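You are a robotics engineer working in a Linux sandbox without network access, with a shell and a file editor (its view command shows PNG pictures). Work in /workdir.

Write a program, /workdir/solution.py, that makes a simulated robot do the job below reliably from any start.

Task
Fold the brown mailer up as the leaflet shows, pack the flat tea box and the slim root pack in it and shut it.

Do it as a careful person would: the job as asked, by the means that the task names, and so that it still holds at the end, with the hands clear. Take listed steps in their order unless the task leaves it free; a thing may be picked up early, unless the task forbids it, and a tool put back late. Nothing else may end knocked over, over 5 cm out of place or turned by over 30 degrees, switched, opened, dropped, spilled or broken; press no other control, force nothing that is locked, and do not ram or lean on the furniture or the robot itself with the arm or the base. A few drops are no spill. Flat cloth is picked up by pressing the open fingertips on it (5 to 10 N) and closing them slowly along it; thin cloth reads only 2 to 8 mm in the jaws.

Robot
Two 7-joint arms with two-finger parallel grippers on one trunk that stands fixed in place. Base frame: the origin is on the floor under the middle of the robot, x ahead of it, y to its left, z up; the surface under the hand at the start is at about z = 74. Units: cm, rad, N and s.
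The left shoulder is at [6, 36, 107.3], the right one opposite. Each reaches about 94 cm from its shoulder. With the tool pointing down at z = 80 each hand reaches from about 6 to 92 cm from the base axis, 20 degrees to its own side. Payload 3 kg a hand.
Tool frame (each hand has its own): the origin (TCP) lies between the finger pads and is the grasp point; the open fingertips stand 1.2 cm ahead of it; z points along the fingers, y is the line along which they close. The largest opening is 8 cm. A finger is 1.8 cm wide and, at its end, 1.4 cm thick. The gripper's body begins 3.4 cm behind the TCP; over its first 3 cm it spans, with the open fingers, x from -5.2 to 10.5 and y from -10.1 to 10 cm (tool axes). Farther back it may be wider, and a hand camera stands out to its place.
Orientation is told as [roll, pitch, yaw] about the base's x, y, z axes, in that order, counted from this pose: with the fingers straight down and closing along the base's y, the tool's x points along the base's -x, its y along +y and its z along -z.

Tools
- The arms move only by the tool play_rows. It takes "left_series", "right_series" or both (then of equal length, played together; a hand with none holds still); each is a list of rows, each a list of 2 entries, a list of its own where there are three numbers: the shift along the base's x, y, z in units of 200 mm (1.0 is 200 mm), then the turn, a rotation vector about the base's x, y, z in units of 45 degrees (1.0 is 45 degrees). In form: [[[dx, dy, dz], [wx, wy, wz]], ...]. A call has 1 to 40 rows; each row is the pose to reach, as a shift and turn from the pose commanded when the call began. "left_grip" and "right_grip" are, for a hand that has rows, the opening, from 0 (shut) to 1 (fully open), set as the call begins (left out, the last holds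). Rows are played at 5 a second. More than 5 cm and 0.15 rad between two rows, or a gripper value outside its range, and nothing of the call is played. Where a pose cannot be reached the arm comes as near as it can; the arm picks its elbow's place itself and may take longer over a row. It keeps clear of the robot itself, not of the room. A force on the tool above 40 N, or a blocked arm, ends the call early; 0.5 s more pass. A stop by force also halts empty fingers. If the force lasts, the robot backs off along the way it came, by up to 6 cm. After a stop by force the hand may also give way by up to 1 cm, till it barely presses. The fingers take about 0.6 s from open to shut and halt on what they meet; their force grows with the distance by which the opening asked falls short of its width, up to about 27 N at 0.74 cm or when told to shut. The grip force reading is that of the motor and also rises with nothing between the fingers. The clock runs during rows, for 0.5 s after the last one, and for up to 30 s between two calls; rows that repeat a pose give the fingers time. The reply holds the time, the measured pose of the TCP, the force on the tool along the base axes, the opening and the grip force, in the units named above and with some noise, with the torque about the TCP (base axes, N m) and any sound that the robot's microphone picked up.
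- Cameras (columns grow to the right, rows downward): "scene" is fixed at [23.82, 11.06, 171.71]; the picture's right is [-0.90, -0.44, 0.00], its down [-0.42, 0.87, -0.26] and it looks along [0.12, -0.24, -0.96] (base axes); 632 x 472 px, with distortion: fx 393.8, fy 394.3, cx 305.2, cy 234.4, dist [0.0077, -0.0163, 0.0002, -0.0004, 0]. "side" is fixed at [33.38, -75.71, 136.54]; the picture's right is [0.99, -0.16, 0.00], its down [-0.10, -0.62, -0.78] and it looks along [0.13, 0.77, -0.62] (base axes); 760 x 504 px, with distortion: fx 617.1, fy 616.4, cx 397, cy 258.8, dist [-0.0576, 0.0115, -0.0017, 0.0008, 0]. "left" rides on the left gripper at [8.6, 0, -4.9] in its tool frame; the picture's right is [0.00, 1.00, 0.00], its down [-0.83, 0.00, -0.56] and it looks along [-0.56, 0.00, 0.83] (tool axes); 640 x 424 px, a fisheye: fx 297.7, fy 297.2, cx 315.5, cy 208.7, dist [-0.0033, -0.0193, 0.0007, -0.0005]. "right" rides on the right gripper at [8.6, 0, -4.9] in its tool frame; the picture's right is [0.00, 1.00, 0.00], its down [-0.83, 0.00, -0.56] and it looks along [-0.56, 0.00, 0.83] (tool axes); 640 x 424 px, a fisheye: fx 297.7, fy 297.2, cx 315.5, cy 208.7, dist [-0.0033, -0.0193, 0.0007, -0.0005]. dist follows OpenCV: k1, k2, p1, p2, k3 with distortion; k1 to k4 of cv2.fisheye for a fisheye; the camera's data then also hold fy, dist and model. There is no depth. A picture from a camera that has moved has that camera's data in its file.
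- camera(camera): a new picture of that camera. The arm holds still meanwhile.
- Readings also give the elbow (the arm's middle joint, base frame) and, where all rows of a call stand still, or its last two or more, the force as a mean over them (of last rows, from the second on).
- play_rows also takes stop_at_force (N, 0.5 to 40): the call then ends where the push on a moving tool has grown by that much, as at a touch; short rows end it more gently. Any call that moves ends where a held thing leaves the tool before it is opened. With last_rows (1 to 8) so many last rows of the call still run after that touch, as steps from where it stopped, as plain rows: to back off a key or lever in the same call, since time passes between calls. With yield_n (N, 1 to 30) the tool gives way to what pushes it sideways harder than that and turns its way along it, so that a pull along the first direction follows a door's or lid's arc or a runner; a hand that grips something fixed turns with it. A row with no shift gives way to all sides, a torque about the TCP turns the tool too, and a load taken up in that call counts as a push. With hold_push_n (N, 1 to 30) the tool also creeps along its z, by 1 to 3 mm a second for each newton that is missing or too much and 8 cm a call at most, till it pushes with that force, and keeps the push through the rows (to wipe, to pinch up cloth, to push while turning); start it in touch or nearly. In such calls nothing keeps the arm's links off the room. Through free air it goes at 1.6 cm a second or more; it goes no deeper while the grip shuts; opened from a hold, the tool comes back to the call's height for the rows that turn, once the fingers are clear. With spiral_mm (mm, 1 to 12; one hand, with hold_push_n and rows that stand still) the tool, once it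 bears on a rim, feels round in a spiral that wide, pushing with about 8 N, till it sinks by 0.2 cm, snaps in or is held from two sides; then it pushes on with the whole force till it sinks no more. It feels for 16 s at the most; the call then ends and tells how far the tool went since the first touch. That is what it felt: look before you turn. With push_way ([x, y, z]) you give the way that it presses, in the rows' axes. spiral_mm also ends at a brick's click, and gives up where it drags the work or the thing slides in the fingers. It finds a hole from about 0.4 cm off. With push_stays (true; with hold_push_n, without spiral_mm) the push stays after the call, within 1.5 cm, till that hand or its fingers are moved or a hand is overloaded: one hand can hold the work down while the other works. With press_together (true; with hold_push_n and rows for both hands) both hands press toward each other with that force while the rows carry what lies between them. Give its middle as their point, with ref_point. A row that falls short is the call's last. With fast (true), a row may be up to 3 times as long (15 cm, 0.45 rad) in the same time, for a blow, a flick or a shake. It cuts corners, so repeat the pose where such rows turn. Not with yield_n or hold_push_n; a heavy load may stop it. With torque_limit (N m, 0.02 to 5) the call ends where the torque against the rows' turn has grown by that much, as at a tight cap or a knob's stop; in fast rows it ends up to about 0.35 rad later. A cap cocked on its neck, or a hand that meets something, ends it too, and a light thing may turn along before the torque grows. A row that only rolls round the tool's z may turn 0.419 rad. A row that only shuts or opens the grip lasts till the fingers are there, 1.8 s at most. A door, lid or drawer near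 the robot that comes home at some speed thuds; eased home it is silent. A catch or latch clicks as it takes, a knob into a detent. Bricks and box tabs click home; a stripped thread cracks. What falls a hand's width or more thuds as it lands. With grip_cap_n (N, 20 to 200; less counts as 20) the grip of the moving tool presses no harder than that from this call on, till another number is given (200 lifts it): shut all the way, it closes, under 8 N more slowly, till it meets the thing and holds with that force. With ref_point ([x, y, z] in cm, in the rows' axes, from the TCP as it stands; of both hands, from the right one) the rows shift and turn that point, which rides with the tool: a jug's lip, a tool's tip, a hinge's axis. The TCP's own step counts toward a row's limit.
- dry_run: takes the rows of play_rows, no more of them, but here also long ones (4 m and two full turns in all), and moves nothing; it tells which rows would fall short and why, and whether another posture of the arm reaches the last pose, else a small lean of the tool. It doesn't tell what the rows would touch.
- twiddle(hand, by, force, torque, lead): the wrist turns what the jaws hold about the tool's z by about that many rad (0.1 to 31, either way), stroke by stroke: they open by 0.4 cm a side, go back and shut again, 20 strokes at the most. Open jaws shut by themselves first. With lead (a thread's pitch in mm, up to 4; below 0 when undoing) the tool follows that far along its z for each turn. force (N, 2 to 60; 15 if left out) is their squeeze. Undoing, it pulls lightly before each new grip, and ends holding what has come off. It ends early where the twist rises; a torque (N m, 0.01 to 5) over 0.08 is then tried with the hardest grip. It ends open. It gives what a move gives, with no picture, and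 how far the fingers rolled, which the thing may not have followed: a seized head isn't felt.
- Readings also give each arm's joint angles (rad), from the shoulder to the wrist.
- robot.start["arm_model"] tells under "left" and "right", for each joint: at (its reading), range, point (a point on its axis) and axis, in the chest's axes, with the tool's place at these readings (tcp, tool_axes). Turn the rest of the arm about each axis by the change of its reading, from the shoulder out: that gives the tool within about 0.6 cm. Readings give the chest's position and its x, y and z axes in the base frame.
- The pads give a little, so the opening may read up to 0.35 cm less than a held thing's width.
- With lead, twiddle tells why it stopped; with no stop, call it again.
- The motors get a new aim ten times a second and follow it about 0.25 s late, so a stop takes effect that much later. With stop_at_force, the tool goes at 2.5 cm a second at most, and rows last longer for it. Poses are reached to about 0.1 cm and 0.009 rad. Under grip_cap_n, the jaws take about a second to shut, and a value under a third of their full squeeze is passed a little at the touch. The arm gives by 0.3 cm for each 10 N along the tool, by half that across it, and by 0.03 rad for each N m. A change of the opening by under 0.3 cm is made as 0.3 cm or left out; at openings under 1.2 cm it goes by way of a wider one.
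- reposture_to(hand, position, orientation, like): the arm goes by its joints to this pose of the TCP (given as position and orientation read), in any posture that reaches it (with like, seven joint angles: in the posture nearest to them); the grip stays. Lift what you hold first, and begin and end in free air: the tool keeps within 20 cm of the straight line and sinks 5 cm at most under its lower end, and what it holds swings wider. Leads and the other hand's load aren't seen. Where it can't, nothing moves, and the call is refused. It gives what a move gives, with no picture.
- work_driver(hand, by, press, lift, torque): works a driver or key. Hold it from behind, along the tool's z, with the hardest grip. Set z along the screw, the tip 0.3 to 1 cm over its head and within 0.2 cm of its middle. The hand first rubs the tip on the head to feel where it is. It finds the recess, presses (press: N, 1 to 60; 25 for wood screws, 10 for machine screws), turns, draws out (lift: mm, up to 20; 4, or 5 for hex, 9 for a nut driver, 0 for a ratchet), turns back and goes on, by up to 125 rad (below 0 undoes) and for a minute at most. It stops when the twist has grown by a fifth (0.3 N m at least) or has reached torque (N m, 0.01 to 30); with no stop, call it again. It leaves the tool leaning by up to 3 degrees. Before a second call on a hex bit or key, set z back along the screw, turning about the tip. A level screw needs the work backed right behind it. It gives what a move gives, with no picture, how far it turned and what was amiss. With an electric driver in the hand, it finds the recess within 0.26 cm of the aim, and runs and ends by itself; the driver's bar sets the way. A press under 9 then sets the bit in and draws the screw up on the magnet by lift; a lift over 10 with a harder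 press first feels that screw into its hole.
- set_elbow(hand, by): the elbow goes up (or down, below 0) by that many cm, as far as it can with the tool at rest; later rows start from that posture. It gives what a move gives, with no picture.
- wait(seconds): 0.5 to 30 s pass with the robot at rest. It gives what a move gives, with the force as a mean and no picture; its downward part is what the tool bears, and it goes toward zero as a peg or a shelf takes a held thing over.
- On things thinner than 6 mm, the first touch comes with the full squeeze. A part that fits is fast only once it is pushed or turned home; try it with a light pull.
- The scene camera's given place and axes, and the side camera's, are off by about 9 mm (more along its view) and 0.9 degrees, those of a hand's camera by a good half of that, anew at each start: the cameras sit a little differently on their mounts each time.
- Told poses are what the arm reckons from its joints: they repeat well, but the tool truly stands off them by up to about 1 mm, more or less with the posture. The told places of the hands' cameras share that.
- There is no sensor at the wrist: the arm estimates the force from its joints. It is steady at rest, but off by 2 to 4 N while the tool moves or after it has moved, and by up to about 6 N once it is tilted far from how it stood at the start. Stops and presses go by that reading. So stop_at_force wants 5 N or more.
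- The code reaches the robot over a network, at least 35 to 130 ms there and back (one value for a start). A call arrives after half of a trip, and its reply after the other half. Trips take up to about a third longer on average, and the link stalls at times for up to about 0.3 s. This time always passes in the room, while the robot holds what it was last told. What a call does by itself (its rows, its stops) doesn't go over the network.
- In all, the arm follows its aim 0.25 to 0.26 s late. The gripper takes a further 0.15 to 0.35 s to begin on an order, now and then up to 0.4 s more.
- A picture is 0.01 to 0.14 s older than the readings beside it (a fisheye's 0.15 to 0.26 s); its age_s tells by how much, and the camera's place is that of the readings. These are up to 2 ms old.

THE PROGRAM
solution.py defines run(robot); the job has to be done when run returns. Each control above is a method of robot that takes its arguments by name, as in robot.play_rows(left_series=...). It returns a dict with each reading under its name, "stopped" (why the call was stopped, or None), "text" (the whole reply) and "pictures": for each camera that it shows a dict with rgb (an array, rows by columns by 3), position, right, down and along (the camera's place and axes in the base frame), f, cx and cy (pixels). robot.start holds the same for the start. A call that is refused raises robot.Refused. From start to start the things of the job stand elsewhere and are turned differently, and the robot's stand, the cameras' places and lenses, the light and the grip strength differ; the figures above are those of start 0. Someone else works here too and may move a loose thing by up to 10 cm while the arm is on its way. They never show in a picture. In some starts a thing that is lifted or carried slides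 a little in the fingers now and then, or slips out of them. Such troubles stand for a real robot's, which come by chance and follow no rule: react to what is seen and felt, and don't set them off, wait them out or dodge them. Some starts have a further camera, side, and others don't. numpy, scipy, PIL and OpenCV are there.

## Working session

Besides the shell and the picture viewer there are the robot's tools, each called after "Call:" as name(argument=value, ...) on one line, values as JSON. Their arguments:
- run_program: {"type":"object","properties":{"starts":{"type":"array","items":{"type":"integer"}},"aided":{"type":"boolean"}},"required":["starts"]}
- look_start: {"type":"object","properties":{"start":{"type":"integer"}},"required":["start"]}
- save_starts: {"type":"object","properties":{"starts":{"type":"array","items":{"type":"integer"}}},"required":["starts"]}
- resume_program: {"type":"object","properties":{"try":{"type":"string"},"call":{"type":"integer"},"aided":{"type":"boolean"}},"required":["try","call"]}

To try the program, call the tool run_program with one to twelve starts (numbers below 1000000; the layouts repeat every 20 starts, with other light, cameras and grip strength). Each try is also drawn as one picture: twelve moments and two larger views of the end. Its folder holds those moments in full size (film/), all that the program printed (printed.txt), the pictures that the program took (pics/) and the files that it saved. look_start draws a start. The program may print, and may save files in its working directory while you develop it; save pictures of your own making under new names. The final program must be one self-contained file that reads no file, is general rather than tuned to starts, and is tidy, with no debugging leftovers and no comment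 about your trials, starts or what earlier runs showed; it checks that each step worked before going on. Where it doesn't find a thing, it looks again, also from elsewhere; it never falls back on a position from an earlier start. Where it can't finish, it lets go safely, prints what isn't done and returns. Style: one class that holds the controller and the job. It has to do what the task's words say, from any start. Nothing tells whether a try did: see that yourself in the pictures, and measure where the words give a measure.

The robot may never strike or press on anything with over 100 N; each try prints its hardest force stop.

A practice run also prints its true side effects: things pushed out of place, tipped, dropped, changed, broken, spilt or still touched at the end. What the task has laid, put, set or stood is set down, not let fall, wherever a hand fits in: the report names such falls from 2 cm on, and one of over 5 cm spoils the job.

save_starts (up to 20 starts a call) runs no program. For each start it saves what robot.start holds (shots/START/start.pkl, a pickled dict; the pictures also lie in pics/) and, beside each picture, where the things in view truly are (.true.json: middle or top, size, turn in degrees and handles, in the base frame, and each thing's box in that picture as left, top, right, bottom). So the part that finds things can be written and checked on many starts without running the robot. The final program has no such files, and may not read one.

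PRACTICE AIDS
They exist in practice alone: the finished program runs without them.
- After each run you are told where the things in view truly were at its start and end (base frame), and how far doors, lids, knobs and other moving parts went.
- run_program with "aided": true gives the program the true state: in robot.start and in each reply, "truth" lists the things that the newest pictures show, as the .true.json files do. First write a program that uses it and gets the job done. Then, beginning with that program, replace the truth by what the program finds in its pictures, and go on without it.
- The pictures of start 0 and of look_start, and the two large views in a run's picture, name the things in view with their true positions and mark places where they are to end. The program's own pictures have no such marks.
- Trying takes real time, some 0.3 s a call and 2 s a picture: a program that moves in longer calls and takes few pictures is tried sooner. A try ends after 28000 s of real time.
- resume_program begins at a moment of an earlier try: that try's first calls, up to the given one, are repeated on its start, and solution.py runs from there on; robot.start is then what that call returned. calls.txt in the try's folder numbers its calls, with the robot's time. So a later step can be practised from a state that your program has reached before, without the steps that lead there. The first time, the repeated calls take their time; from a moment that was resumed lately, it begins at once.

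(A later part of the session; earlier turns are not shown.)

```bash
cd /workdir && cat src/c_vision.py
```

```text
    # ---------------------------------------------------------------- seeing

    def look(self, camera):
        return self.digest(camera, self.robot.camera(camera=camera)["pictures"][camera])

    def digest(self, camera, picture):
        """Adds to a picture its camera's pose and maps of where it shows card and bare table."""
        pose = shift(*picture["position"])
        pose[:3, :3] = np.array([picture["right"], picture["down"], picture["along"]]).T
        log = np.log(cv2.GaussianBlur(np.asarray(picture["rgb"], np.float32), (0, 0), 0.9) + 8)
        tint = log[..., ::2] - log[..., 1:2]
        if camera not in self.table_tint:
            counts = np.histogram2d(*tint.reshape(-1, 2).T, bins=200, range=[(-1, 1)] * 2)[0]
            counts = cv2.GaussianBlur(counts, (0, 0), 2)
            pairs = counts * np.roll(counts, np.rint(-100 * CARD_TINT).astype(int), (0, 1))
            self.table_tint[camera] = np.float32(np.unravel_index(pairs.argmax(), pairs.shape)) / 100 - 0.995
        tint -= self.table_tint[camera]
        tone = tint @ CARD_TINT / (CARD_TINT @ CARD_TINT)
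        foreign = (np.linalg.norm(tint - tone[..., None] * CARD_TINT, axis=2) > 0.11) | (tone > 1.6)
        return {**picture, "camera": camera, "pose": pose, "tint": tint,
                "card": np.where(foreign, 0, np.clip(tone, 0, 1)).astype(np.float32),
                "table": (np.linalg.norm(tint, axis=2) < 0.1).astype(np.float32)}

    def eye(self, view, state=None):
        """The true pose of a picture's camera: the told one, corrected for how it sits on its mount."""
        mount = [(state or self.state)[view["camera"], i] for i in range(6)]
        return view["pose"] @ shift(*mount[:3]) @ turn(*mount[3:])

    def project(self, view, points, state=None):
        x, y, z = np.moveaxis(apply(np.linalg.inv(self.eye(view, state)), points), -1, 0)
        k = view.get("dist", [0] * 5)
        if view.get("model") == "fisheye":
            radius = np.hypot(x, y) + 1e-9
            angle = np.minimum(np.arctan2(radius, z), 1.5)
            gain = angle * np.polyval([*k[3::-1], 1], angle ** 2) / radius
            u, v = x * gain, y * gain
        else:
            x, y = x / z, y / z
            r2 = x * x + y * y
            gain = np.polyval([k[4], k[1], k[0], 1], r2)
            u = x * gain + 2 * k[2] * x * y + k[3] * (r2 + 2 * x * x)
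            v = y * gain + 2 * k[3] * x * y + k[2] * (r2 + 2 * y * y)
        return np.stack([view["f"] * u + view["cx"], view.get("fy", view["f"]) * v + view["cy"]], -1)

    @staticmethod
    def sample(image, pixels):
        return cv2.remap(image, np.float32(pixels), None, cv2.INTER_LINEAR)

    def frames(self, state=None):
        """The pose of each panel; a lid that is bent down props the floor up."""
        state = state or self.state
        y, z = unit(np.cumsum([0, state["back"], state["lid"]])) @ [9.32, 5.68, 8.97]
        state = state | {"floor": np.degrees(np.arctan2(-z, y)) if z < 0 else 0.0}
        heel = shift(state["x"], state["y"], HEIGHT) @ turn(z=state["yaw"]) @ shift(y=4.8)
        frames = {None: heel @ turn(x=-state["tipped"]) @ shift(y=-4.8)}
        for name, (parent, crease, _) in PANELS.items():
            frames[name] = frames[parent] @ crease @ turn(x=state[name])
        return frames

    def rims(self, state=None):
        """For each panel, short pieces of its outline: [piece, face, end, xyz]."""
        frames = self.frames(state)
        return [apply(frames[name], rim) for name, rim in self.rim.items()]

    @staticmethod
    def cut_up(outline):
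        corners = np.array(outline, float)
        points = np.concatenate([np.linspace(a, b, int(np.linalg.norm(b - a) / 0.6) + 1, endpoint=False)
                                 for a, b in zip(corners, np.roll(corners, -1, 0))])
        pieces = np.zeros((len(points), 2, 2, 3))
        pieces[..., :2] = np.stack([points, np.roll(points, -1, 0)], 1)[:, None]
        pieces[..., 2] = [[-0.15], [0.15]]
        return pieces

    def silhouette(self, view, state=None):
        mask = np.zeros(view["card"].shape, np.float32)
        for rim in self.rims(state):
            for face in self.project(view, rim[:, :, 0], state).swapaxes(0, 1):
                cv2.fillPoly(mask, [np.rint(face * 8).astype(np.int32, order="C")], 1, shift=3)
        return mask

    def match(self, view, reach):
        """Pairs the model's outline with the nearest borders between card and table in a picture."""
        pixels = self.project(view, np.concatenate(self.rims()))
        along = pixels[:, 0, 1] - pixels[:, 0, 0]
        normal = along[:, ::-1] * [1, -1] / (np.linalg.norm(along, axis=1, keepdims=True) + 1e-9)
        piece, normal = np.tile(np.arange(len(normal)), 2), np.concatenate([normal, -normal])
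        face = np.einsum("pfc,pc->pf", pixels.mean(2)[piece], normal).argmax(1)
        middle = pixels.mean(2)[piece, face]
        free = self.sample(self.silhouette(view), middle[:, None] + normal[:, None] * [[2], [4], [6]]).max(1) < 0.3
        piece, face, middle, normal = piece[free], face[free], middle[free], normal[free]
        steps = np.arange(-reach - 3, reach + 5)
        lines = middle[:, None] + normal[:, None] * steps[:, None]
        card, table = self.sample(view["card"], lines), self.sample(view["table"], lines)
        here, after = card[:, 3:-4], card[:, 4:-3]
        border = (here >= 0.5) & (after < 0.5) & (card[:, 1:-6] > 0.6) & (table[:, 7:] > 0.5)
        offsets = np.where(border, steps[3:-4] + (here - 0.5) / np.maximum(here - after, 1e-6), np.inf)
        offset = offsets[np.arange(len(offsets)), np.abs(offsets).argmin(1)]
        found = np.isfinite(offset)
        return piece[found], face[found], normal[found], ((middle * normal).sum(1) + offset)[found]

    def fit(self, views, doubts, reaches=(14, 9, 5, 3, 3)):
        """Fits the doubted entries of the state to the pictures."""
        names, spread = list(doubts), np.array(list(doubts.values()), float)
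        prior = np.array([self.state[name] for name in names])

        def errors(state):
            points = np.concatenate(self.rims(state)).mean(2)
            return np.concatenate([(self.project(view, points[piece, face], state) * normal).sum(1) - target
                                   for view, (piece, face, normal, target) in zip(views, matches)])

        for reach in reaches:
            matches = [self.match(view, reach) for view in views]
            values, error = np.array([self.state[name] for name in names]), errors(self.state)
            slope = np.stack([errors({**self.state, name: value + 0.01}) - error
                              for name, value in zip(names, values)], 1) / 0.01
            step = np.zeros(len(names))
            for _ in range(5):
                weighted = slope.T / (1 + ((error + slope @ step) / (reach / 3)) ** 2) ** 2 / 4
                step = -np.linalg.solve(weighted @ slope + np.diag(spread ** -2),
                                        weighted @ error + (values - prior) / spread ** 2)
            self.state.update(zip(names, values + step))

    def ground(self, view, layer, height=0.0):
        """A layer of a picture as a map of the table."""
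        return self.sample(view[layer], self.project(view, GRID + [0, 0, height]))

    def search(self, view):
        """Puts the mailer's model where it covers the most card and the least table."""
        evidence = np.float32(self.ground(view, "card") > 0.6) - self.ground(view, "table")
        evidence = cv2.resize(evidence, None, fx=0.5, fy=0.5, interpolation=cv2.INTER_AREA)
        evidence = cv2.copyMakeBorder(evidence, 70, 70, 70, 70, cv2.BORDER_CONSTANT)
        eye, best = self.eye(view)[:3, 3], []
        for yaw in self.state["yaw"] + np.arange(-180, 180, 4):
            shadow = np.zeros((141, 141), np.float32)
            for rim in self.rims({**self.state, "yaw": yaw}):
                rays = rim[:, 0, 0] - eye
                spots = (eye + rays * (HEIGHT - eye[2]) / rays[:, 2:])[:, :2] - [self.state["x"], self.state["y"]]
                cv2.fillPoly(shadow, [np.rint(spots / (2 * CELL) + 70).astype(np.int32, order="C")], 1)
            _, score, _, (column, row) = cv2.minMaxLoc(cv2.matchTemplate(evidence, shadow, cv2.TM_CCORR))
            best.append((score - shadow.sum() / 4, *GRID[2 * row, 2 * column, :2], yaw))
        self.state.update(zip(("x", "y", "yaw"), max(best)[1:]))

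    def find_edge(self, bare):
        """The frame of the table's near edge on a map of bare table: x along it, y onto the table."""
        bare = cv2.morphologyEx(np.uint8(bare), cv2.MORPH_OPEN, np.ones((5, 5), np.uint8))
        rows = np.flatnonzero(bare.any(1))
        points = GRID[rows, bare[rows].argmax(1), :2] - [CELL / 2, 0]
        lines = [np.polyfit(points[[a, b], 1], points[[a, b], 0], 1)
                 for a in range(0, len(points), 12) for b in range(a + 60, len(points), 12)]
        near = max((np.abs(np.polyval(line, points[:, 1]) - points[:, 0]) < 0.4 for line in lines), key=np.sum)
        slope, x = np.polyfit(points[near, 1], points[near, 0], 1)
        return shift(x, 0, HEIGHT) @ turn(z=-90 - np.degrees(np.arctan(slope)))

    def cover(self, views):
        """How much card and how much bare table the pictures show under the mailer's model."""
        return np.sum([[(self.silhouette(view) * (view[layer] > 0.6)).sum() for layer in ("card", "table")]
                       for view in views], 0)

    def in_sight(self, views, miss=0.08):
        card, table = self.cover(views)
        return table < miss * (card - 500)

    def measure(self, views, folds):
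        """Measures the mailer's place and shape, whether or not it has been moved, tipped or given these folds."""
        doubts = PLACE | dict.fromkeys(["front", "back", "lid", "tuck", *folds], 10)
        before, fits = self.state | {"tipped": 0.0}, []
        for lost_in in (None, *views):
            for shape, tipped in product((folds, {}), ({}, {"tipped": 38}) if lost_in else [{}]):
                self.state = before | shape | tipped
                if lost_in:
                    self.search(lost_in)
                self.fit(views, doubts | dict.fromkeys(tipped, 5))
                fits.append((self.cover(views) @ [1, -1], self.state))
            self.state = max(fits, key=lambda fit: fit[0])[1]
            if self.in_sight(views, 0.025):
                break
        self.note(f"measured {len(fits)} {np.divide(*self.cover(views)[::-1]):.3f} " + " ".join(f"{self.state[fold]:.0f}" for fold in [*doubts, "tipped"][3:]))
        if not self.in_sight(views):
            self.state = before
            raise RuntimeError("the mailer is not to be seen")

    def look_around(self):
        """Pictures of the table, each from somewhere else."""
        self.park(*SIDES)
        yield from map(self.look, CAMERAS)
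        for hand, sign in SIDES.items():
            for y, yaw in ((56, 80), (24, 80), (30, -30)):
                self.settle(hand, shift(50, -y * sign, HEIGHT + 30) @ turn(z=yaw * sign) @ DOWN, step=4)
                view = self.look(hand)
                self.park(hand)
                yield view

    def overview(self, folds=None):
        """With both hands out of the way, measures the mailer and the room round it."""
        self.park(*SIDES)
        views = [self.look(camera) for camera in CAMERAS]
        try:
            self.measure(views, folds or {})
        except RuntimeError:
            views = list(self.look_around())
            self.measure(views, folds or {})
        self.map_room(views)

    def map_room(self, views):
        """Maps how far each spot on the table is from anything other than the mailer."""
        overhead = {**views[0], "table": cv2.dilate(self.silhouette(views[0]), np.ones((9, 9)))}
        clear = np.max([self.ground(view, "table") for view in (overhead, *views)], 0) > 0.5
        clear |= apply(np.linalg.inv(self.bench), GRID)[..., 1] < 1
        clear = cv2.morphologyEx(np.uint8(clear), cv2.MORPH_CLOSE, np.ones((5, 5)))
        outside, inside = (cv2.distanceTransform(area, cv2.DIST_L2, 3) for area in (clear, 1 - clear))
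        self.room = CELL * (outside - inside)

    def clearest(self, way, sideways, inward, margin=4.0):
        """Shifts a way of the mailer along and onto the table, within these bounds, to keep clear of things."""
        points = np.concatenate(self.rims())[::2, 0, 0]
        points = apply(np.linalg.inv(self.box), points[points[:, 2] < HEIGHT + 2.5])

        def cost(offset):
            spots = np.array([apply(box, points) for box in way(shift(*offset))])
            room = self.sample(self.room, (spots - GRID[0, 0])[..., :2] / CELL)
            cramped = 0.02 * offset @ offset + 2 * min(0, offset[0]) ** 2
            return (np.maximum(0, margin - room) ** 3).sum(1).mean() + cramped

        offsets = (self.bench[:3, :2] @ [x, y] for x in range(-sideways, sideways + 1) for y in inward)
        return way(shift(*min(offsets, key=cost)))

    def best_spot(self, view, name, near):
        """Score, place and yaw of the free-lying patch in a picture that is most like a thing in size.

        It has to lie near the given pose, or else be orange, the root pack with a white label across its middle.
        """
        view["clear"] = np.maximum(view["table"], cv2.dilate(self.silhouette(view), np.ones((5, 5))))
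        covered = 1 - np.maximum(*(self.ground(view, "clear", height) for height in (0, THICK)))
        covered[apply(np.linalg.inv(self.bench), GRID)[..., 1] < 0.5] = 0.25
        orange = self.ground(view, "tint", THICK) @ [1, -1]
        cells = np.dstack(np.meshgrid(*[np.arange(-32, 33) * CELL] * 2))
        found = []
        for yaw in range(0, 180, 3):
            offsets = np.abs(cells @ turn(z=yaw)[:2, :2])
            outside = (offsets - np.array(GOODS[name]) / 2).max(2)
            body, ring = np.clip(0.8 - outside / CELL, 0, 1), np.clip(2 - np.abs(outside - 0.7) / CELL, 0, 1)
            scores = cv2.filter2D(covered, -1, body / body.sum() - ring / ring.sum())
            if near is None:
                middle, flanks = (cv2.filter2D(orange, -1, part / part.sum())
                                  for part in (body * (np.abs(offsets[..., 0] - x) < 1) for x in (0, 3)))
                scores *= (flanks > 0.25) & ((middle < 0.56 * flanks) == (name == "root pack"))
            else:
                scores *= np.linalg.norm(GRID - near[:3, 3], axis=2) < 5
            found.append((scores.max(), *GRID.reshape(-1, 3)[scores.argmax(), :2], yaw))
        return max(found)

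    def find_good(self, view, name, near=None):
        """The pose of a thing's top, if a picture shows it lying free."""
        spots = {kind: self.best_spot(view, kind, near) for kind in (GOODS if near is None else [name])}
        score, x, y, yaw = spots[name]
        self.note(f"{name} {score:.2f} {x} {y} {yaw}")
        mistaken = any(other[0] > score and np.hypot(other[1] - x, other[2] - y) < 3 for other in spots.values())
        sure = score > (0.74 if near is None else 0.65) and not mistaken
        return shift(x, y, HEIGHT + THICK) @ turn(z=yaw) if sure else None

    def patch(self, view, name, pose, margin=0.0):
        """The colours that a picture shows on a thing's top in this pose, at five pixels to the cm."""
        half = np.rint(5 * (np.array(GOODS[name]) / 2 - [0.6, 0.3] + margin))
        cells = np.dstack(np.meshgrid(*[np.arange(-side, side + 1) / 5 for side in half], 0))
        return cv2.GaussianBlur(self.sample(view["tint"], self.project(view, apply(pose, cells))), (0, 0), 1)

    def track(self, views, name, poses, reach=2):
        """The pose within reach of one of these in which the pictures show a thing's known top, if any."""
        found = []
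        for pose in poses:
            scores = [cv2.matchTemplate(self.patch(view, name, pose, reach), self.faces[name], cv2.TM_CCOEFF_NORMED)
                      for view in views]
            _, score, _, spot = cv2.minMaxLoc(np.mean(scores, 0))
            found.append((score, pose @ shift(*np.array(spot) / 5 - reach)))
        score, pose = max(found, key=lambda match: match[0])
        self.note(f"track {score:.2f} {(np.linalg.inv(poses[0] if len(poses) < 2 else self.box) @ pose)[:3, 3]}")
        return pose if score > 0.45 else None
```

```bash
cd /workdir && cat src/d_job.py
```

```text
    # ---------------------------------------------------------------- the flat blank

    def survey(self):
        """Finds the blank, sets the cameras right on it and finds the table's edge."""
        for view in self.look_around():
            self.search(view)
            self.fit([view], PLACE)
            if self.in_sight([view]):
                break
        else:
            raise RuntimeError("the mailer is not to be seen")
        views = [self.look(camera) for camera in CAMERAS]
        middle = shift(*apply(self.box, [0, 4, 0])) @ turn(z=-90)
        for hand in SIDES:
            for point, camera, lean in (((2, -2, 13), 25, 0), ((3, 0, 25), -10, -15), ((12, -3, 25), -90, 0)):
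                self.settle(hand, self.at(hand, point, camera, lean=lean, frame=middle))
                views.append(self.look(hand))
            self.park(hand)
        card, table = self.cover(views[:1])
        if self.cover([self.look("scene")])[1] > table + card / 100 + 50:
            raise RuntimeError("it has been moved")
        self.fit(views, PLACE | {(camera, i): 0.8 for camera in CAMERAS for i in range(6)}, (20, 14, 9, 5, 3, 3))
        self.bench = self.find_edge(np.max([self.ground(view, "table") for view in views[3:]], 0) > 0.5)
        self.map_room(views)

    def stage(self, sideways, deepest, yaw=0):
        """A free place for the mailer in easy reach, no deeper on the table than this."""
        depth = np.clip(46 - self.bench[0, 3], 8.5, deepest)
        place = self.bench @ shift(sideways, depth) @ turn(z=yaw)
        inward = [y for y in range(-6, 3) if min(depth, 10) <= depth + y <= deepest]
        return self.clearest(lambda offset: [offset @ place], 16, inward, margin=2)[0]

    def way(self, goal):
        """Places for the mailer from here to the goal, by way of a spot with room to turn it."""
        start = self.box
        change = np.linalg.inv(start) @ goal
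        yaws = np.linspace(0, np.degrees(np.arctan2(change[1, 0], change[0, 0])), 10)
        turning = [shift(*(goal - start)[:3, 3] / 2) @ start @ turn(z=yaw) for yaw in yaws]
        return self.clearest(lambda offset: [*np.linspace(start, offset @ turning[0], 4), *offset @ turning[1:-1],
                                             *np.linspace(offset @ turning[-1], goal, 4)], 16, (-2, 0, 2, 4))

    def notch(self, hand, box, play):
        """Where the shut fingers stand on the table in the notch between a back ear and a wing."""
        level = self.at(hand, (0, 0, 0), -90, frame=self.bench)
        box = box @ np.diag([SIDES[hand], 1, 1, 1])
        normals, offsets = np.array([[0.517, 0.856], [0.774, -0.633]]), np.array([13.5, -0.18])
        reach = np.abs(normals @ box[:3, :2].T @ level[:3, :2]) @ [0.9, 1.4 + AJAR / 2]
        level[:3, 3] = apply(box, [*np.linalg.solve(normals, offsets + reach + play), TIP + 0.09])
        return level

    def slide(self, goal):
        """Cages the blank between the fingers of both hands and slides it to a new place."""
        entry = {hand: self.notch(hand, self.box, 0.7) for hand in SIDES}
        self.move({hand: [shift(z=up) @ entry[hand] for up in (12, 1.2)] for hand in SIDES}, dict.fromkeys(SIDES, AJAR))
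        self.move({hand: [entry[hand]] for hand in SIDES}, step=0.3, rest=0.2)
        way = self.way(goal)
        self.move({hand: [self.notch(hand, box, 0.25) for box in way] for hand in SIDES}, step=0.8)
        self.move({hand: [shift(z=24) @ self.aim[hand]] for hand in SIDES})
        self.box = goal

    def bring_to_edge(self):
        """Slides the blank till the rim of its front wall stands out over the table's edge."""
        for _ in range(4):
            place = np.linalg.inv(self.bench) @ self.box
            if np.abs(apply(place, [[-5, 0, 0], [5, 0, 0]])[:, 1] - 8.5).max() < 0.85:
                return
            self.slide(self.stage(place[0, 3], 8.5))
            self.overview()
        raise RuntimeError("the blank does not come to the table's edge")

    def fold_front(self):
        """Holds the floor down and wedges the overhanging front wall up and well past upright."""
        self.bring_to_edge()
        self.near, self.far = ("right", "left") if apply(self.box, [0, -18, 0])[1] < 0 else ("left", "right")
        hand = self.far

        def finger(place, ahead):
            return self.at(hand, (-4.6, place[0] - 4.66, place[1]), 90, ahead, tool=(0.9, 0, TIP))

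        def wedge(angle, ahead, under=1.8, gap=0.0):
            return finger((5.68 + gap) * unit(180 - angle) + under * unit(ahead - 90), ahead)

        def arc(angle):
            return finger(4.3 * unit(180 - angle) + [0, 0.15], np.interp(angle, [60, 120], [31, 35]))

        upright = self.at(hand, (-3, -13, 11), 60, 20)
        self.settle(hand, upright, shift(z=6) @ wedge(0, 22, gap=0.5), grip=0)
        self.press_down(self.near, self.at(self.near, (-0.5, 1.4, 1.8), -90, -34))
        for ahead in (28, 25, 22, 20):
            trial = self.series(hand, [wedge(0, ahead, -1, 0.7), wedge(0, ahead, gap=0.7)])
            if not self.robot.dry_run(**{f"{hand}_series": trial}).get(f"{hand} hand would fall short"):
                break
        self.go(hand, wedge(0, ahead, -2, 0.4))
        self.go(hand, wedge(0, ahead, gap=0.4), wedge(0, ahead), step=0.6)
        self.go(hand, *[wedge(angle, np.interp(angle, [20, 60], [ahead, 31])) for angle in range(4, 57, 4)])
        self.note("wedged", hand)
        self.go(hand, *[arc(angle) for angle in range(64, 143, 6)], rest=4)
        self.note(f"front {ahead}", hand)
        self.go(hand, *[arc(angle) for angle in range(130, 59, -10)], shift(z=4) @ arc(60), upright)
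        self.back_off(self.near, 10)
        self.park(self.near)

    def wall_grip(self, hand, angle, lean=20, height=3.9, frame=None):
        """The pinch on the front wall by which the mailer is held."""
        y, z = height * unit(180 - angle)
        return self.at(hand, (4.5, y - 4.66, z + 0.15), 0, 90 - angle, lean, frame=frame)

    def take_hold(self, hand, grip, opening=2.6):
        self.approach(hand, grip @ shift(z=-6), grip=opening)
        self.go(hand, grip, step=1.5)
        self.pinch(hand)

    def hold_front(self, hand, opening=1.7):
        """Takes the front wall by its rim, leaning well out of the other hand's way."""
        self.take_hold(hand, self.wall_grip(hand, 89, 35, 4.7), opening)

    def set_level(self):
        """Eases a mailer that has tipped back onto its lid down again, with open fingers astride the front wall."""
        y, z = 5 * unit(180 - self.state["front"])
        path = [self.at(self.far, (3, y - 4.66, z), 0, 0.4 * angle, frame=self.frames(self.state | {"tipped": angle})[None])
                for angle in np.linspace(self.state["tipped"], 0, 8)]
        self.approach(self.far, path[0] @ shift(z=-5), grip=3.5)
        self.go(self.far, *path, step=0.6, rest=0.4)
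        self.back_off(self.far, 6, step=1)

    def chain(self, tilt, lift, front, back, lid, tuck):
        """The pinches on front wall and tuck flap for a tilted and lifted floor and these folds."""
        root = np.array([-4.66, 0.15 + lift])
        headings = np.cumsum([tilt, back, lid, tuck])
        start, end = root + 3 * unit(180 - front + tilt), root + unit(headings) @ [9.32, 5.68, 8.97, 3]
        return {self.far: self.at(self.far, (2.5, *start), 0, 90 - front + tilt),
                self.near: self.at(self.near, (1.5, *end), 0, headings[-1] - 90)}

    def bend(self, hands, shapes, rest=0.4):
        poses = [self.chain(*shape) for a, b in zip(shapes, shapes[1:])
                 for shape in np.linspace(a, b, int(np.abs(np.subtract(a, b)).max() / 6) + 2)[1:]]
        self.move({hand: [pose[hand] for pose in poses] for hand in hands}, rest=rest)
        self.check_pinch(*hands)

    def crease_lid(self):
        """Lifts the blank by its front wall, hands its tuck flap to the other hand and creases flap and lid.

        The flap is first bent the wrong way, so that the blank buckles at the lid and not at the back wall.
        """
        sign = SIDES[self.near]
        across = self.stage(-8 * sign, 20, -84 * sign - np.degrees(np.arcsin(self.bench[0, 0])))
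        standing, offered = (0, 0, self.state["front"], 0, 0, 0), (15.5, 16, 50.5, 0, 0, 0)
        creased, laid = (35, 8, 88, -7, -95, 128), (0, 0.1, 78, 10, -16, 92)
        self.take_hold(self.far, self.chain(*standing)[self.far], 4)
        self.bend([self.far], [standing, (0, 14, 75, 0, 0, 0)], 0)
        self.box = across
        try:
            self.go(self.far, self.chain(5, 14, 70, 0, 0, 0)[self.far], self.chain(18, 16, 53, 0, 0, 0)[self.far])
            grip = self.chain(*offered)[self.near]
            self.settle(self.near, grip @ shift(z=-7))
            self.note("offer", "scene", self.near)
            self.go(self.near, grip, step=1.5)
            self.pinch(self.near)
            self.bend(SIDES, [offered, (25, 16, 55, 0, 0, -18), (45, 12, 85, -2, -20, -20), (70, 8, 112, -4, -45, -22),
                              (68, 8, 108, -5, -62, 10), (50, 8, 95, -7, -77, 62), creased], 4)
            self.note("creased", "scene")
            self.state.update(lid=-28, tuck=65)
            self.bend(SIDES, [creased, (10, 3, 75, 0, -30, 100), laid])
        except RuntimeError:
            bearer = self.far if self.width(self.far) > 0.1 else self.near
            self.withdraw(OTHER[bearer])
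            self.go(bearer, self.chain(*laid)[bearer], step=1)
            raise
        self.let_go(self.far, 3, 6)
        return laid

    def fold_back(self):
        """Holds the floor down and drives the back wall up by the creased lid and its flap."""
        if self.state["tuck"] < 45:
            shape = self.crease_lid()
        else:
            tilt = np.degrees(np.arcsin(self.frames()["floor"][2, 1]))
            back, lid = self.state["back"], self.state["lid"]
            shape = tilt, 0, 70, back, lid, 82 - tilt - back - lid
            self.take_hold(self.near, self.chain(*shape)[self.near], 8)
        self.press_down(self.far, self.at(self.far, (0, -1.3, 1.8), -90, 22))
        rising = [(0, 0, 70, *folds) for folds in ((20, -32, 85), (50, -65, 80), (90, -90, 65), (120, -105, 55))
                  if folds[0] > shape[3]]
        driven, tucked = (0, 0, 70, 143, -113, 45), (0, 0, 70, 90, -125, 105)
        self.bend([self.near], [shape, *rising, driven], 4)
        self.note("driven", "scene")
        self.bend([self.near], [driven, tucked], 3)
        self.bend([self.near], [tucked, (0, 0, 70, 80, -70, 70)])
        self.let_go(self.near, 4, 8)
        self.rise(self.far, 10)

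    def turn_square(self):
        """Takes the mailer by its front wall and turns it, lid away, to where both hands can work."""
        way = self.way(self.stage(0, 21.5))
        self.take_hold(self.far, self.wall_grip(self.far, 85), 3)
        self.go(self.far, *[self.wall_grip(self.far, 88, frame=box) for box in way], step=1, rest=0.4)
        self.check_pinch(self.far)
        self.box = way[-1]
        self.state["front"] = 88
        self.measure([self.look("scene"), self.look(self.near)], {})

    # ---------------------------------------------------------------- the side walls

    def fold_ear(self, hand, end):
        """Sweeps the front (-1) or back (1) ear round to well past square with the shut fingers."""
        def finger(angle, out=0.0, wide=0.0):
            radius = np.interp(angle, [0, 45, 90, 140], [3.2, 2.7, 2.8, 3.3])
            x, y = radius * unit(-angle) + (0.15 + 1.4 * abs(unit(angle)[0])) * unit(90 - angle)
            place = 7.48 + x + out, end * (y + wide + (4.71 if end < 0 else 5.06)), np.interp(angle, [0, 45], [2, 2.7])
            ahead = np.interp(angle, [0, 30, 60, 100], [10, 22, 20, 3] if end > 0 else [-10, -4, 0, 0])
            lean = np.interp(angle, [35, 60, 90, 120], [28, 22, 12, 5]) if end > 0 else 7
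            return self.at(hand, place, 0, ahead, lean, tool=(-0.9, 0, TIP))

        self.go(hand, shift(z=9) @ finger(0, 3, 1.6), grip=0)
        sweep = map(finger, (0, 15, 30, 45, *range(60, 151, 10)))
        self.go(hand, finger(0, 3, 1.6), finger(0, 0, 1.6), *sweep, step=2, rest=3)
        self.note("ear", hand)
        self.go(hand, *map(finger, (120, 105, 90, 70)), finger(70, 3), rest=0.4)
        self.note("rest", hand)
        self.state[f"{hand} {'front' if end < 0 else 'back'} ear"] = 82

    def scoop(self, hand, x, z, lean, opening, frame=None):
        """The pose with the tip of the outer finger at this place beside the side wall."""
        return self.at(hand, (x, 0, z), -90, lean=lean, tool=(0, -opening / 2, TIP), frame=frame)

    def crease_wall(self, hand, pivot):
        """Tips the mailer so that the side wall's end leaves the table, pinches it and swings the wall up."""
        holder, box = OTHER[hand], self.box
        hold = np.linalg.inv(box) @ self.aim[holder]
        hinge, tipped = shift(-SIDES[hand] * pivot), -SIDES[hand] * 440 / (20 + pivot)

        def scoop(x, z, lean=50):
            return self.scoop(hand, x, z, lean, 5, np.eye(4))

        def pinched(*folds):
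            x, z = unit(np.cumsum(folds)) @ [5.69, 0.69, 3.9]
            return self.at(hand, (7.84 + x, 0, 0.15 + z), -90, lean=90 - sum(folds), frame=np.eye(4))

        def both(stages, grip=None, sink=0.0, **options):
            frames = [box @ hinge @ turn(y=share * tipped) @ np.linalg.inv(hinge) for _, share in stages]
            self.move({hand: [frame @ pose for frame, (pose, _) in zip(frames, stages)],
                       holder: [frame @ shift(z=-sink) @ hold for frame in frames]}, grip and {hand: grip}, **options)

        self.go(hand, shift(z=8) @ self.aim[hand], box @ scoop(23, 9, 38), grip=5)
        both([(scoop(23, 5, 42), 0.5), (scoop(22, -1.5), 1)])
        self.note("tipped", hand)
        both([(scoop(18.3, -1.3), 1), (scoop(16.9, 0.9), 0.9), (scoop(16.2, 2.5), 0.75)], step=1, rest=0.2)
        both([(pinched(5, 22, 13), 0.75)], 0.9, step=0.5, rest=0.6)
        self.pinch(hand)
        self.check_pinch(holder)
        both([(pinched(12, 28, 15), 0)], step=1, rest=0.2)
        self.note("hem", hand)
        both([(pinched(*folds), 0) for folds in ((22, 24, 12), (35, 18, 10), (50, 12, 8), (70, 5, 5), (91, -3, 0))],
             sink=0.3, step=0.7, rest=4)
        self.note("up", hand)
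        both([(pinched(70, 5, 3), 0), (pinched(50, 10, 5), 0)], rest=0.2)
        self.let_go(hand, 4, 4.5)
        self.note("rest", hand, "scene")

    def stand_back_wall(self, hand):
        """Draws the sagging back wall upright by its ear; the other hand then bears on both long walls."""
        holder = OTHER[hand]

        def finger(*place):
            return self.at(hand, place, 0, lean=5, tool=(0, 0, TIP))

        def span(y, z, ahead):
            return self.at(holder, (5.8, y, z), 0, ahead, 33, tool=(0.9, 0, TIP))

        self.go(hand, finger(13, 2, 14), finger(7.8, 4.2, 12), finger(7.8, 4.2, 6.3), grip=0)
        drag = (7.8, 4.2, 5.6), (7.4, 2.8, 5.5), (7.4, 1.7, 5.4), (7.4, 2.15, 5.5)
< truncated lines 273-288 >
...     if self.force(hand) > 18:
            raise RuntimeError("the wall does not roll")
        descent = (8.25, 3.8, 38), (8.1, 3.2, 16), (8.1, 2.2, 6)
        self.go(hand, *[self.scoop(hand, *place, 4) for place in descent], grip=4, step=0.5, rest=0.2)
        self.note("down", hand)

    def behind_lid(self, hand, slope, out=0.0, x=-1.0):
        """The pose of shut fingers that push the open lid: by its end while it lies low, else on its back."""
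        by_end = slope < 60
        y, z = (9.15 + out) * unit(slope) if by_end else 7 * unit(slope) + 0.15 * unit(slope - 90)
        ahead = np.interp(slope, [70, 115], [-25, 0])
        return self.at(hand, (x, 4.7 + y, 5.83 + z), -90, ahead, 2 * (x + 1), tool=(0.9, 0, TIP - 2 * by_end))

    def square_up(self, hand):
        """Sets the front wall upright and props the back wall by the lid, while the other hand has the side wall."""
        self.withdraw(hand)
        self.hold_front(hand, 3)
        self.let_go(hand, 2.2)
        self.park(hand)
        self.approach(hand, self.behind_lid(hand, 5, 3.3, 5), grip=0)
        self.go(hand, self.behind_lid(hand, 5, -0.1, 5), step=0.3, rest=0.4)
        self.note("square", hand, "scene")

    def latch_wall(self, hand):
        """Draws the rolled wall's layers together and pushes its tab home with the palm."""
        holder = OTHER[hand]

        def bear(opening, z, x=8.0, lean=0):
            pose = self.scoop(hand, x, z, lean, max(opening, 1))
            self.move({hand: [pose], holder: [self.aim[holder]]}, {hand: opening}, step=0.3, rest=0.6)
            self.note(f"{opening} {z} {self.width(hand)} {self.pose(hand)[2, 3]}", hand)

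        def close():
            bear(0, 2)
            if self.width(hand) > 1.2:
                bear(0, 2, lean=12)  # lifts the inner layer, whose tab drags on the floor
            bear(0.8, 2)

        self.clicked = False
        bear(2.2, 1.9)
        bear(1.5, 1.9)
        bear(1.5, 2, 8.2)
        for tries in range(3):
            close()
            if tries == 1:
                self.square_up(holder)
            bear(0.8, 0.75)
            if self.clicked:
                break
        bear(2, 1.6, 8.3)
        bear(2, 0.7, 8.3)
        self.withdraw(holder)
        self.let_go(hand, 4, 8)

    def flatten_top(self, hand):
        """Presses a locked wall's top level with the palm."""
        self.approach(hand, self.scoop(hand, 9, 2.2, 0, 3), grip=3)
        self.go(hand, self.scoop(hand, 9, 0.7, 0, 3), step=0.3, rest=0.6)
        self.note("flat", hand)
        self.back_off(hand, 8)

    def lock_side(self, hand):
        """Folds a side's ears in and its wall over them, while the other hand holds the mailer."""
        holder, raised = OTHER[hand], self.state[f"{hand} outer"]
        sagging = hand == self.near and raised < 75
        if sagging:
            self.turn_square()
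        else:
            self.hold_front(holder, 2.2)
        if raised < 25:
            for end in (-1, 1):
                self.fold_ear(hand, end)
            self.crease_wall(hand, 20 if sagging else 8)
        if sagging:
            self.stand_back_wall(hand)
        self.roll_wall(hand)
        self.latch_wall(hand)
        self.park(hand)
        if raised < 75 and not self.clicked:
            raise RuntimeError("the tab did not click home")
        if hand == self.far:
            self.flatten_top(holder)

    # ---------------------------------------------------------------- packing and shutting

    def locate(self, name):
        """The pose of a thing's top, if it lies free on the table."""
        for view in self.look_around():
            if (place := self.find_good(view, name)) is not None:
                return place
        return None

    def look_inside(self, name):
        """The pose of a thing's top, if it is in the mailer."""
        self.park(*SIDES)
        views = []
        for hand in SIDES:
            self.approach(hand, self.at(hand, (-1, 0, 16), 0, nod=-20))
            views.append(self.look(hand))
            self.park(hand)
        self.measure([*views, self.look("scene")], {})
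        return self.track(views, name, [self.box @ shift(x, 0, z) @ turn(z=end + yaw) for x in (-4, 0, 4)
                                        for z in (2, 3.7, 5.5, 7.5) for end in (0, 180) for yaw in range(-20, 21, 10)])

    def hand_for(self, place):
        return "right" if (np.linalg.inv(self.box) @ place)[0, 3] > 0 else "left"

    def make_room(self):
        """Slides the mailer off from whatever lies close beside it."""
        goal = self.clearest(lambda offset: [offset @ self.box], 8, [0], margin=12)[0]
        hand = self.hand_for(goal)
        self.hold_front(hand)
        self.go(hand, self.wall_grip(hand, 89, 35, 4.7, goal), step=0.5, rest=0.4)
        self.let_go(hand, 2.2)
        self.box = goal
        self.overview()

    def grasp(self, hand, place):
        """The grasp across a thing, and its nod: close to the shoulder the hand has to lean away from it."""
        reach = place[:3, 3] - [6, -36 * SIDES[hand], place[2, 3]]
        yaw = np.degrees(np.arctan2(place[1, 0], place[0, 0]))
        level = turn(z=85 * SIDES[hand] + wrap(yaw - 85 * SIDES[hand], 180))
        distance = np.linalg.norm(reach)
        roll, nod, _ = np.cross([0, 0, 1], reach / distance) @ level[:3, :3] * np.clip(4 * (33 - distance), 0, 22)
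        middle = shift(*place[:2, 3], HEIGHT + 2.05 + abs(nod) / 80)
        return middle @ level @ turn(np.clip(roll, -7, 7), nod) @ DOWN, -nod

    def hinders(self, place):
        """Whether the mailer is in the way of a gripper that takes a thing from here."""
        grasp, _ = self.grasp(self.hand_for(place), place)
        points = apply(np.linalg.inv(grasp), np.concatenate(self.rims())[:, 0, 0])
        return (np.abs(points - [2.6, 0, -10]) < [8.2, 10.5, 7.5]).all(1).any()

    def grip_gently(self, hand, name, grasp):
        self.go(hand, grasp, step=0.3, stop_at_force=10)
        self.go(hand, grip=0, rest=1.6, grip_cap_n=20)
        return abs(self.width(hand) - GOODS[name][1]) < 0.6

    def pick_up(self, hand, name, place):
        """Looks at a thing from close by and grips it across its middle; gives its pose and the hand's nod."""
        self.settle(hand, shift(z=10) @ self.grasp(hand, place)[0])
        view = self.look(hand)
        if (seen := self.find_good(view, name, place)) is None or np.abs(seen - place)[:3, 3].max() > 3:
            raise RuntimeError("it has been moved")
        place = seen
        face = self.faces[name] = self.patch(view, name, place)
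        grasp, nod = self.grasp(hand, place)
        self.settle(hand, shift(z=10) @ grasp, shift(z=2.2) @ grasp, step=1.5)
        view = self.look(hand)
        if (seen := self.track([view], name, [place])) is None or np.abs(seen - place).max() > 1.5:
            raise RuntimeError("it has been moved")
        closer = self.patch(view, name, place)
        self.faces[name] = np.where(closer[..., 1:] < face[..., 1:] - 0.3, closer, face)  # glare is bluer than print
        if not self.grip_gently(hand, name, grasp):
            raise RuntimeError("it is not between the fingers")
        return place, nod

    def carry_in(self, name, place, level):
        """Sets a thing down in the mailer, allowing for how far it has slid in the fingers."""
        hand = self.hand_for(place)
        place, nod = self.pick_up(hand, name, place)
        grasp = self.aim[hand]
        top = np.linalg.inv(grasp) @ place
        goal = self.at(hand, (0, 0.1, grasp[2, 3] - HEIGHT + 1.85 + 0.25 * level), 0, nod=nod)
        beside = self.at(hand, (15, 0, 10.3), 0, nod=nod)
        self.go(hand, shift(z=8) @ grasp, beside, shift(z=6) @ goal, rest=0.4, laden=True)
        if (seen := self.track([self.look(hand)], name, [self.pose(hand) @ top])) is not None:
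            slid = (np.linalg.inv(self.pose(hand) @ top) @ seen)[0, 3]
            if abs(slid) > 1.1:
                goal = goal @ top @ shift(-slid) @ np.linalg.inv(top)
        self.go(hand, shift(z=5) @ goal, goal, step=0.5, rest=0.2, laden=True)
        self.note(f"low {self.width(hand)}", hand)
        self.go(hand, grip=self.width(hand) + 0.6, rest=1)
        self.rise(hand, 8, step=1)

    def lift_out(self, hand, name, y):
        """Takes a thing that leans on a side wall and lays it on the table again; False if none leans there."""
        def fingers(x, z):
            return self.at(hand, (x, y, z), 0)

        self.approach(hand, fingers(7.4, 11))
        if not self.grip_gently(hand, name, fingers(7.4, 7.4)):
            return False
        self.go(hand, fingers(7.4, 17), fingers(24, 17), fingers(24, 11), step=1.5)
        self.go(hand, fingers(24, 2.1), step=0.3, stop_at_force=10)
        self.note("laid", hand)
        self.let_go(hand, 8)
        return True

    def pack(self, name, level):
        """Lays a thing into the mailer, on this many others, and sees that it lies there."""
        place = self.locate(name)
        if place is None or self.hinders(place):
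            self.make_room()
            place = self.locate(name)
        if place is not None:
            self.carry_in(name, place, level)
        if name not in self.faces or (place := self.look_inside(name)) is None:
            raise RuntimeError("it is not to be seen")
        x, y = (np.linalg.inv(self.box) @ place)[:2, 3]
        if abs(x) > 1.2 and self.lift_out(self.hand_for(place), name, y):
            raise RuntimeError("it was caught on a wall")

    def fold_wing(self, hand):
        """Pinches a wing, rolls it up while bowing the lid down, and pushes it well past square."""
        def lid(slope):
            return self.box @ shift(0, 4.7, 5.83) @ turn(x=slope)

        def pinched(angle, slope, nod=0, offset=(0, 0)):
            x, z = 3.7 * unit(angle) + offset
            return self.at(hand, (6.7 + x, 5.2, z), -90, lean=90 - angle, nod=nod, frame=lid(slope))

        def pushed(angle, lean, opening=4, slope=-39, nod=20):
            x, z = 3 * unit(angle) + 0.15 * unit(angle - 90)
            tip = 0.9, -opening / 2, TIP
            return self.at(hand, (6.7 + x, 5, z), -90, lean=lean, nod=nod, tool=tip, frame=lid(slope))

        self.hold_front(OTHER[hand])
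        self.settle(hand, pinched(55, 6, 0, (7, 8)), grip=5)
        self.go(hand, pinched(50, 6, 0, (6, -1.8)), pinched(45, 6, 0, (0.5, -1.8)), step=2)
        self.go(hand, pinched(45, 3), grip=0, rest=1.2, grip_cap_n=200)
        self.check_pinch(hand)
        self.go(hand, pinched(60, 0, 5), pinched(80, 0, 10), pinched(95, -10, 15), pinched(105, -25, 20),
                pinched(108, -38, 20), step=1, rest=0.2)
        self.go(hand, pushed(108, -18, 2), grip=2, rest=0.6)
        self.go(hand, pushed(110, 0), grip=4, rest=0.4)
        self.go(hand, pushed(120, 15), pushed(135, 20), pushed(148, 20), step=0.3, rest=4)
        self.note("wing", hand)
        self.go(hand, pushed(130, 20), pushed(130, 20, 4, -20, 10), pushed(120, 20, 4, 0, 0), pushed(100, 20, 4, 12, 0),
                pushed(70, 20, 4, 10, 0), step=1, rest=0.2)
        self.back_off(hand, 6)
        self.note("rest", hand)
        self.let_go(OTHER[hand])
        self.park(hand)

    def hold_corner(self, hand):
        """Holds the mailer down by the front end of a side wall, which lid, wing and flap all pass."""
        def finger(x, z):
            return self.at(hand, (x, -5.05, z), 0, lean=52, tool=(0.9, 0, TIP))

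        self.approach(hand, finger(8.5, 8), finger(7.62, 6.6), grip=AJAR)
        self.go(hand, finger(7.62, 6), finger(7.5, 5.25), step=0.15, rest=0.4)
        self.note("corner", hand, OTHER[hand])
        if self.force(hand) < 7:
            raise RuntimeError("there is nothing to hold down")

    def leave_corner(self, hand):
        self.go(hand, shift(z=0.8) @ self.aim[hand] @ shift(z=-0.15), step=0.3)
        self.back_off(hand, 5, step=1)

    def raise_lid(self):
        """Lifts the lid by its end and pushes it well past upright."""
        hand = self.near
        lifter = partial(self.behind_lid, hand)
        self.hold_corner(self.far)
        self.approach(hand, lifter(5, 3.3), grip=0)
        self.go(hand, *map(lifter, (*range(5, 111, 15), 120, 128, 135)), step=1, rest=4)
        self.note("flip", hand, "scene")
        self.go(hand, lifter(120), lifter(105), lifter(95), lifter(95) @ shift(z=-6), step=1)
        self.note("rest", hand, "scene")
        self.leave_corner(self.far)
        self.park(hand)

    def straddle(self, hand, slope, tuck, on_lid, on_tuck, behind=0.0):
        """Pose and opening that put one finger on the lid and one on its flap, this far from their crease."""
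        corner = np.array([4.68 + behind, 5.83]) + 8.97 * unit(180 - slope)
        rear = corner + on_lid * unit(-slope) + 0.15 * unit(90 - slope)
        front = corner + on_tuck * unit(180 - slope + tuck) + 0.15 * unit(90 - slope + tuck)
        ahead = np.degrees(np.arctan2(*(rear - front)[::-1]))
        pose = self.at(hand, (1, *(rear + front) / 2), 0, ahead, 10, tool=(0.9, 0, TIP))
        return pose, np.linalg.norm(rear - front)

    def curl(self, hand, *stages, behind=0.0):
        for slope, tuck, *contacts in stages:
            pose, opening = self.straddle(hand, slope, tuck, *contacts, behind)
            self.go(hand, pose, grip=opening, step=0.4, rest=0.4)
            self.state.update(lid=90 - slope, tuck=tuck)
            self.note(f"{slope}", hand)

    def tuck_in(self, hand):
        """Curls the flap and lowers the lid, till the hand's camera shows the flap behind the front wall."""
        pose, opening = self.straddle(hand, 66, 72, 2.3, 3)
        self.approach(hand, self.straddle(hand, 66, 72, 2.3, 3, 1.8)[0] @ shift(z=-4), grip=opening + 1)
        self.go(hand, pose, step=1, rest=0.2)
        self.curl(hand, (56, 80, 2.4, 3))
        for behind in (0.2, 0.5, 0.8):
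            self.curl(hand, (50, 95, 2.6, 2.9))
            self.measure([self.look(hand)], {})
            self.curl(hand, (46, 106, 2.8, 2.8), (42, 115, 3.1, 2.7), (33, 117, 3.6, 2.6), behind=behind)
            self.curl(hand, (24, 112, 3.9, 2.3), (15, 104, 3.9, 1.3))
            self.measure([self.look(hand)], {"tuck": 75})
            if self.state["tuck"] > 83:
                return
            self.curl(hand, (24, 75, 3.4, 2.6), (33, 72, 3, 3.2), (44, 80, 2.6, 3.2))

    def press_lid(self, hand):
        def finger(z):
            return self.at(hand, (1, -2.5, z), 0, lean=10, tool=(0.9, 0, TIP))

        self.go(hand, finger(8), grip=0, rest=0.6)
        self.go(hand, finger(5.4), step=0.2, rest=1)
        self.note("pressed", hand)
        self.go(hand, finger(8), step=0.3)

    def shut(self):
        self.hold_corner(self.far)
        self.tuck_in(self.near)
        self.leave_corner(self.far)
        self.curl(self.near, (7, 96, 4.2, 0.2), (-1.5, 88, 4.2, -0.7))
        self.rise(self.near, 2, step=0.3)
        self.press_lid(self.near)
        self.park(self.near)
```

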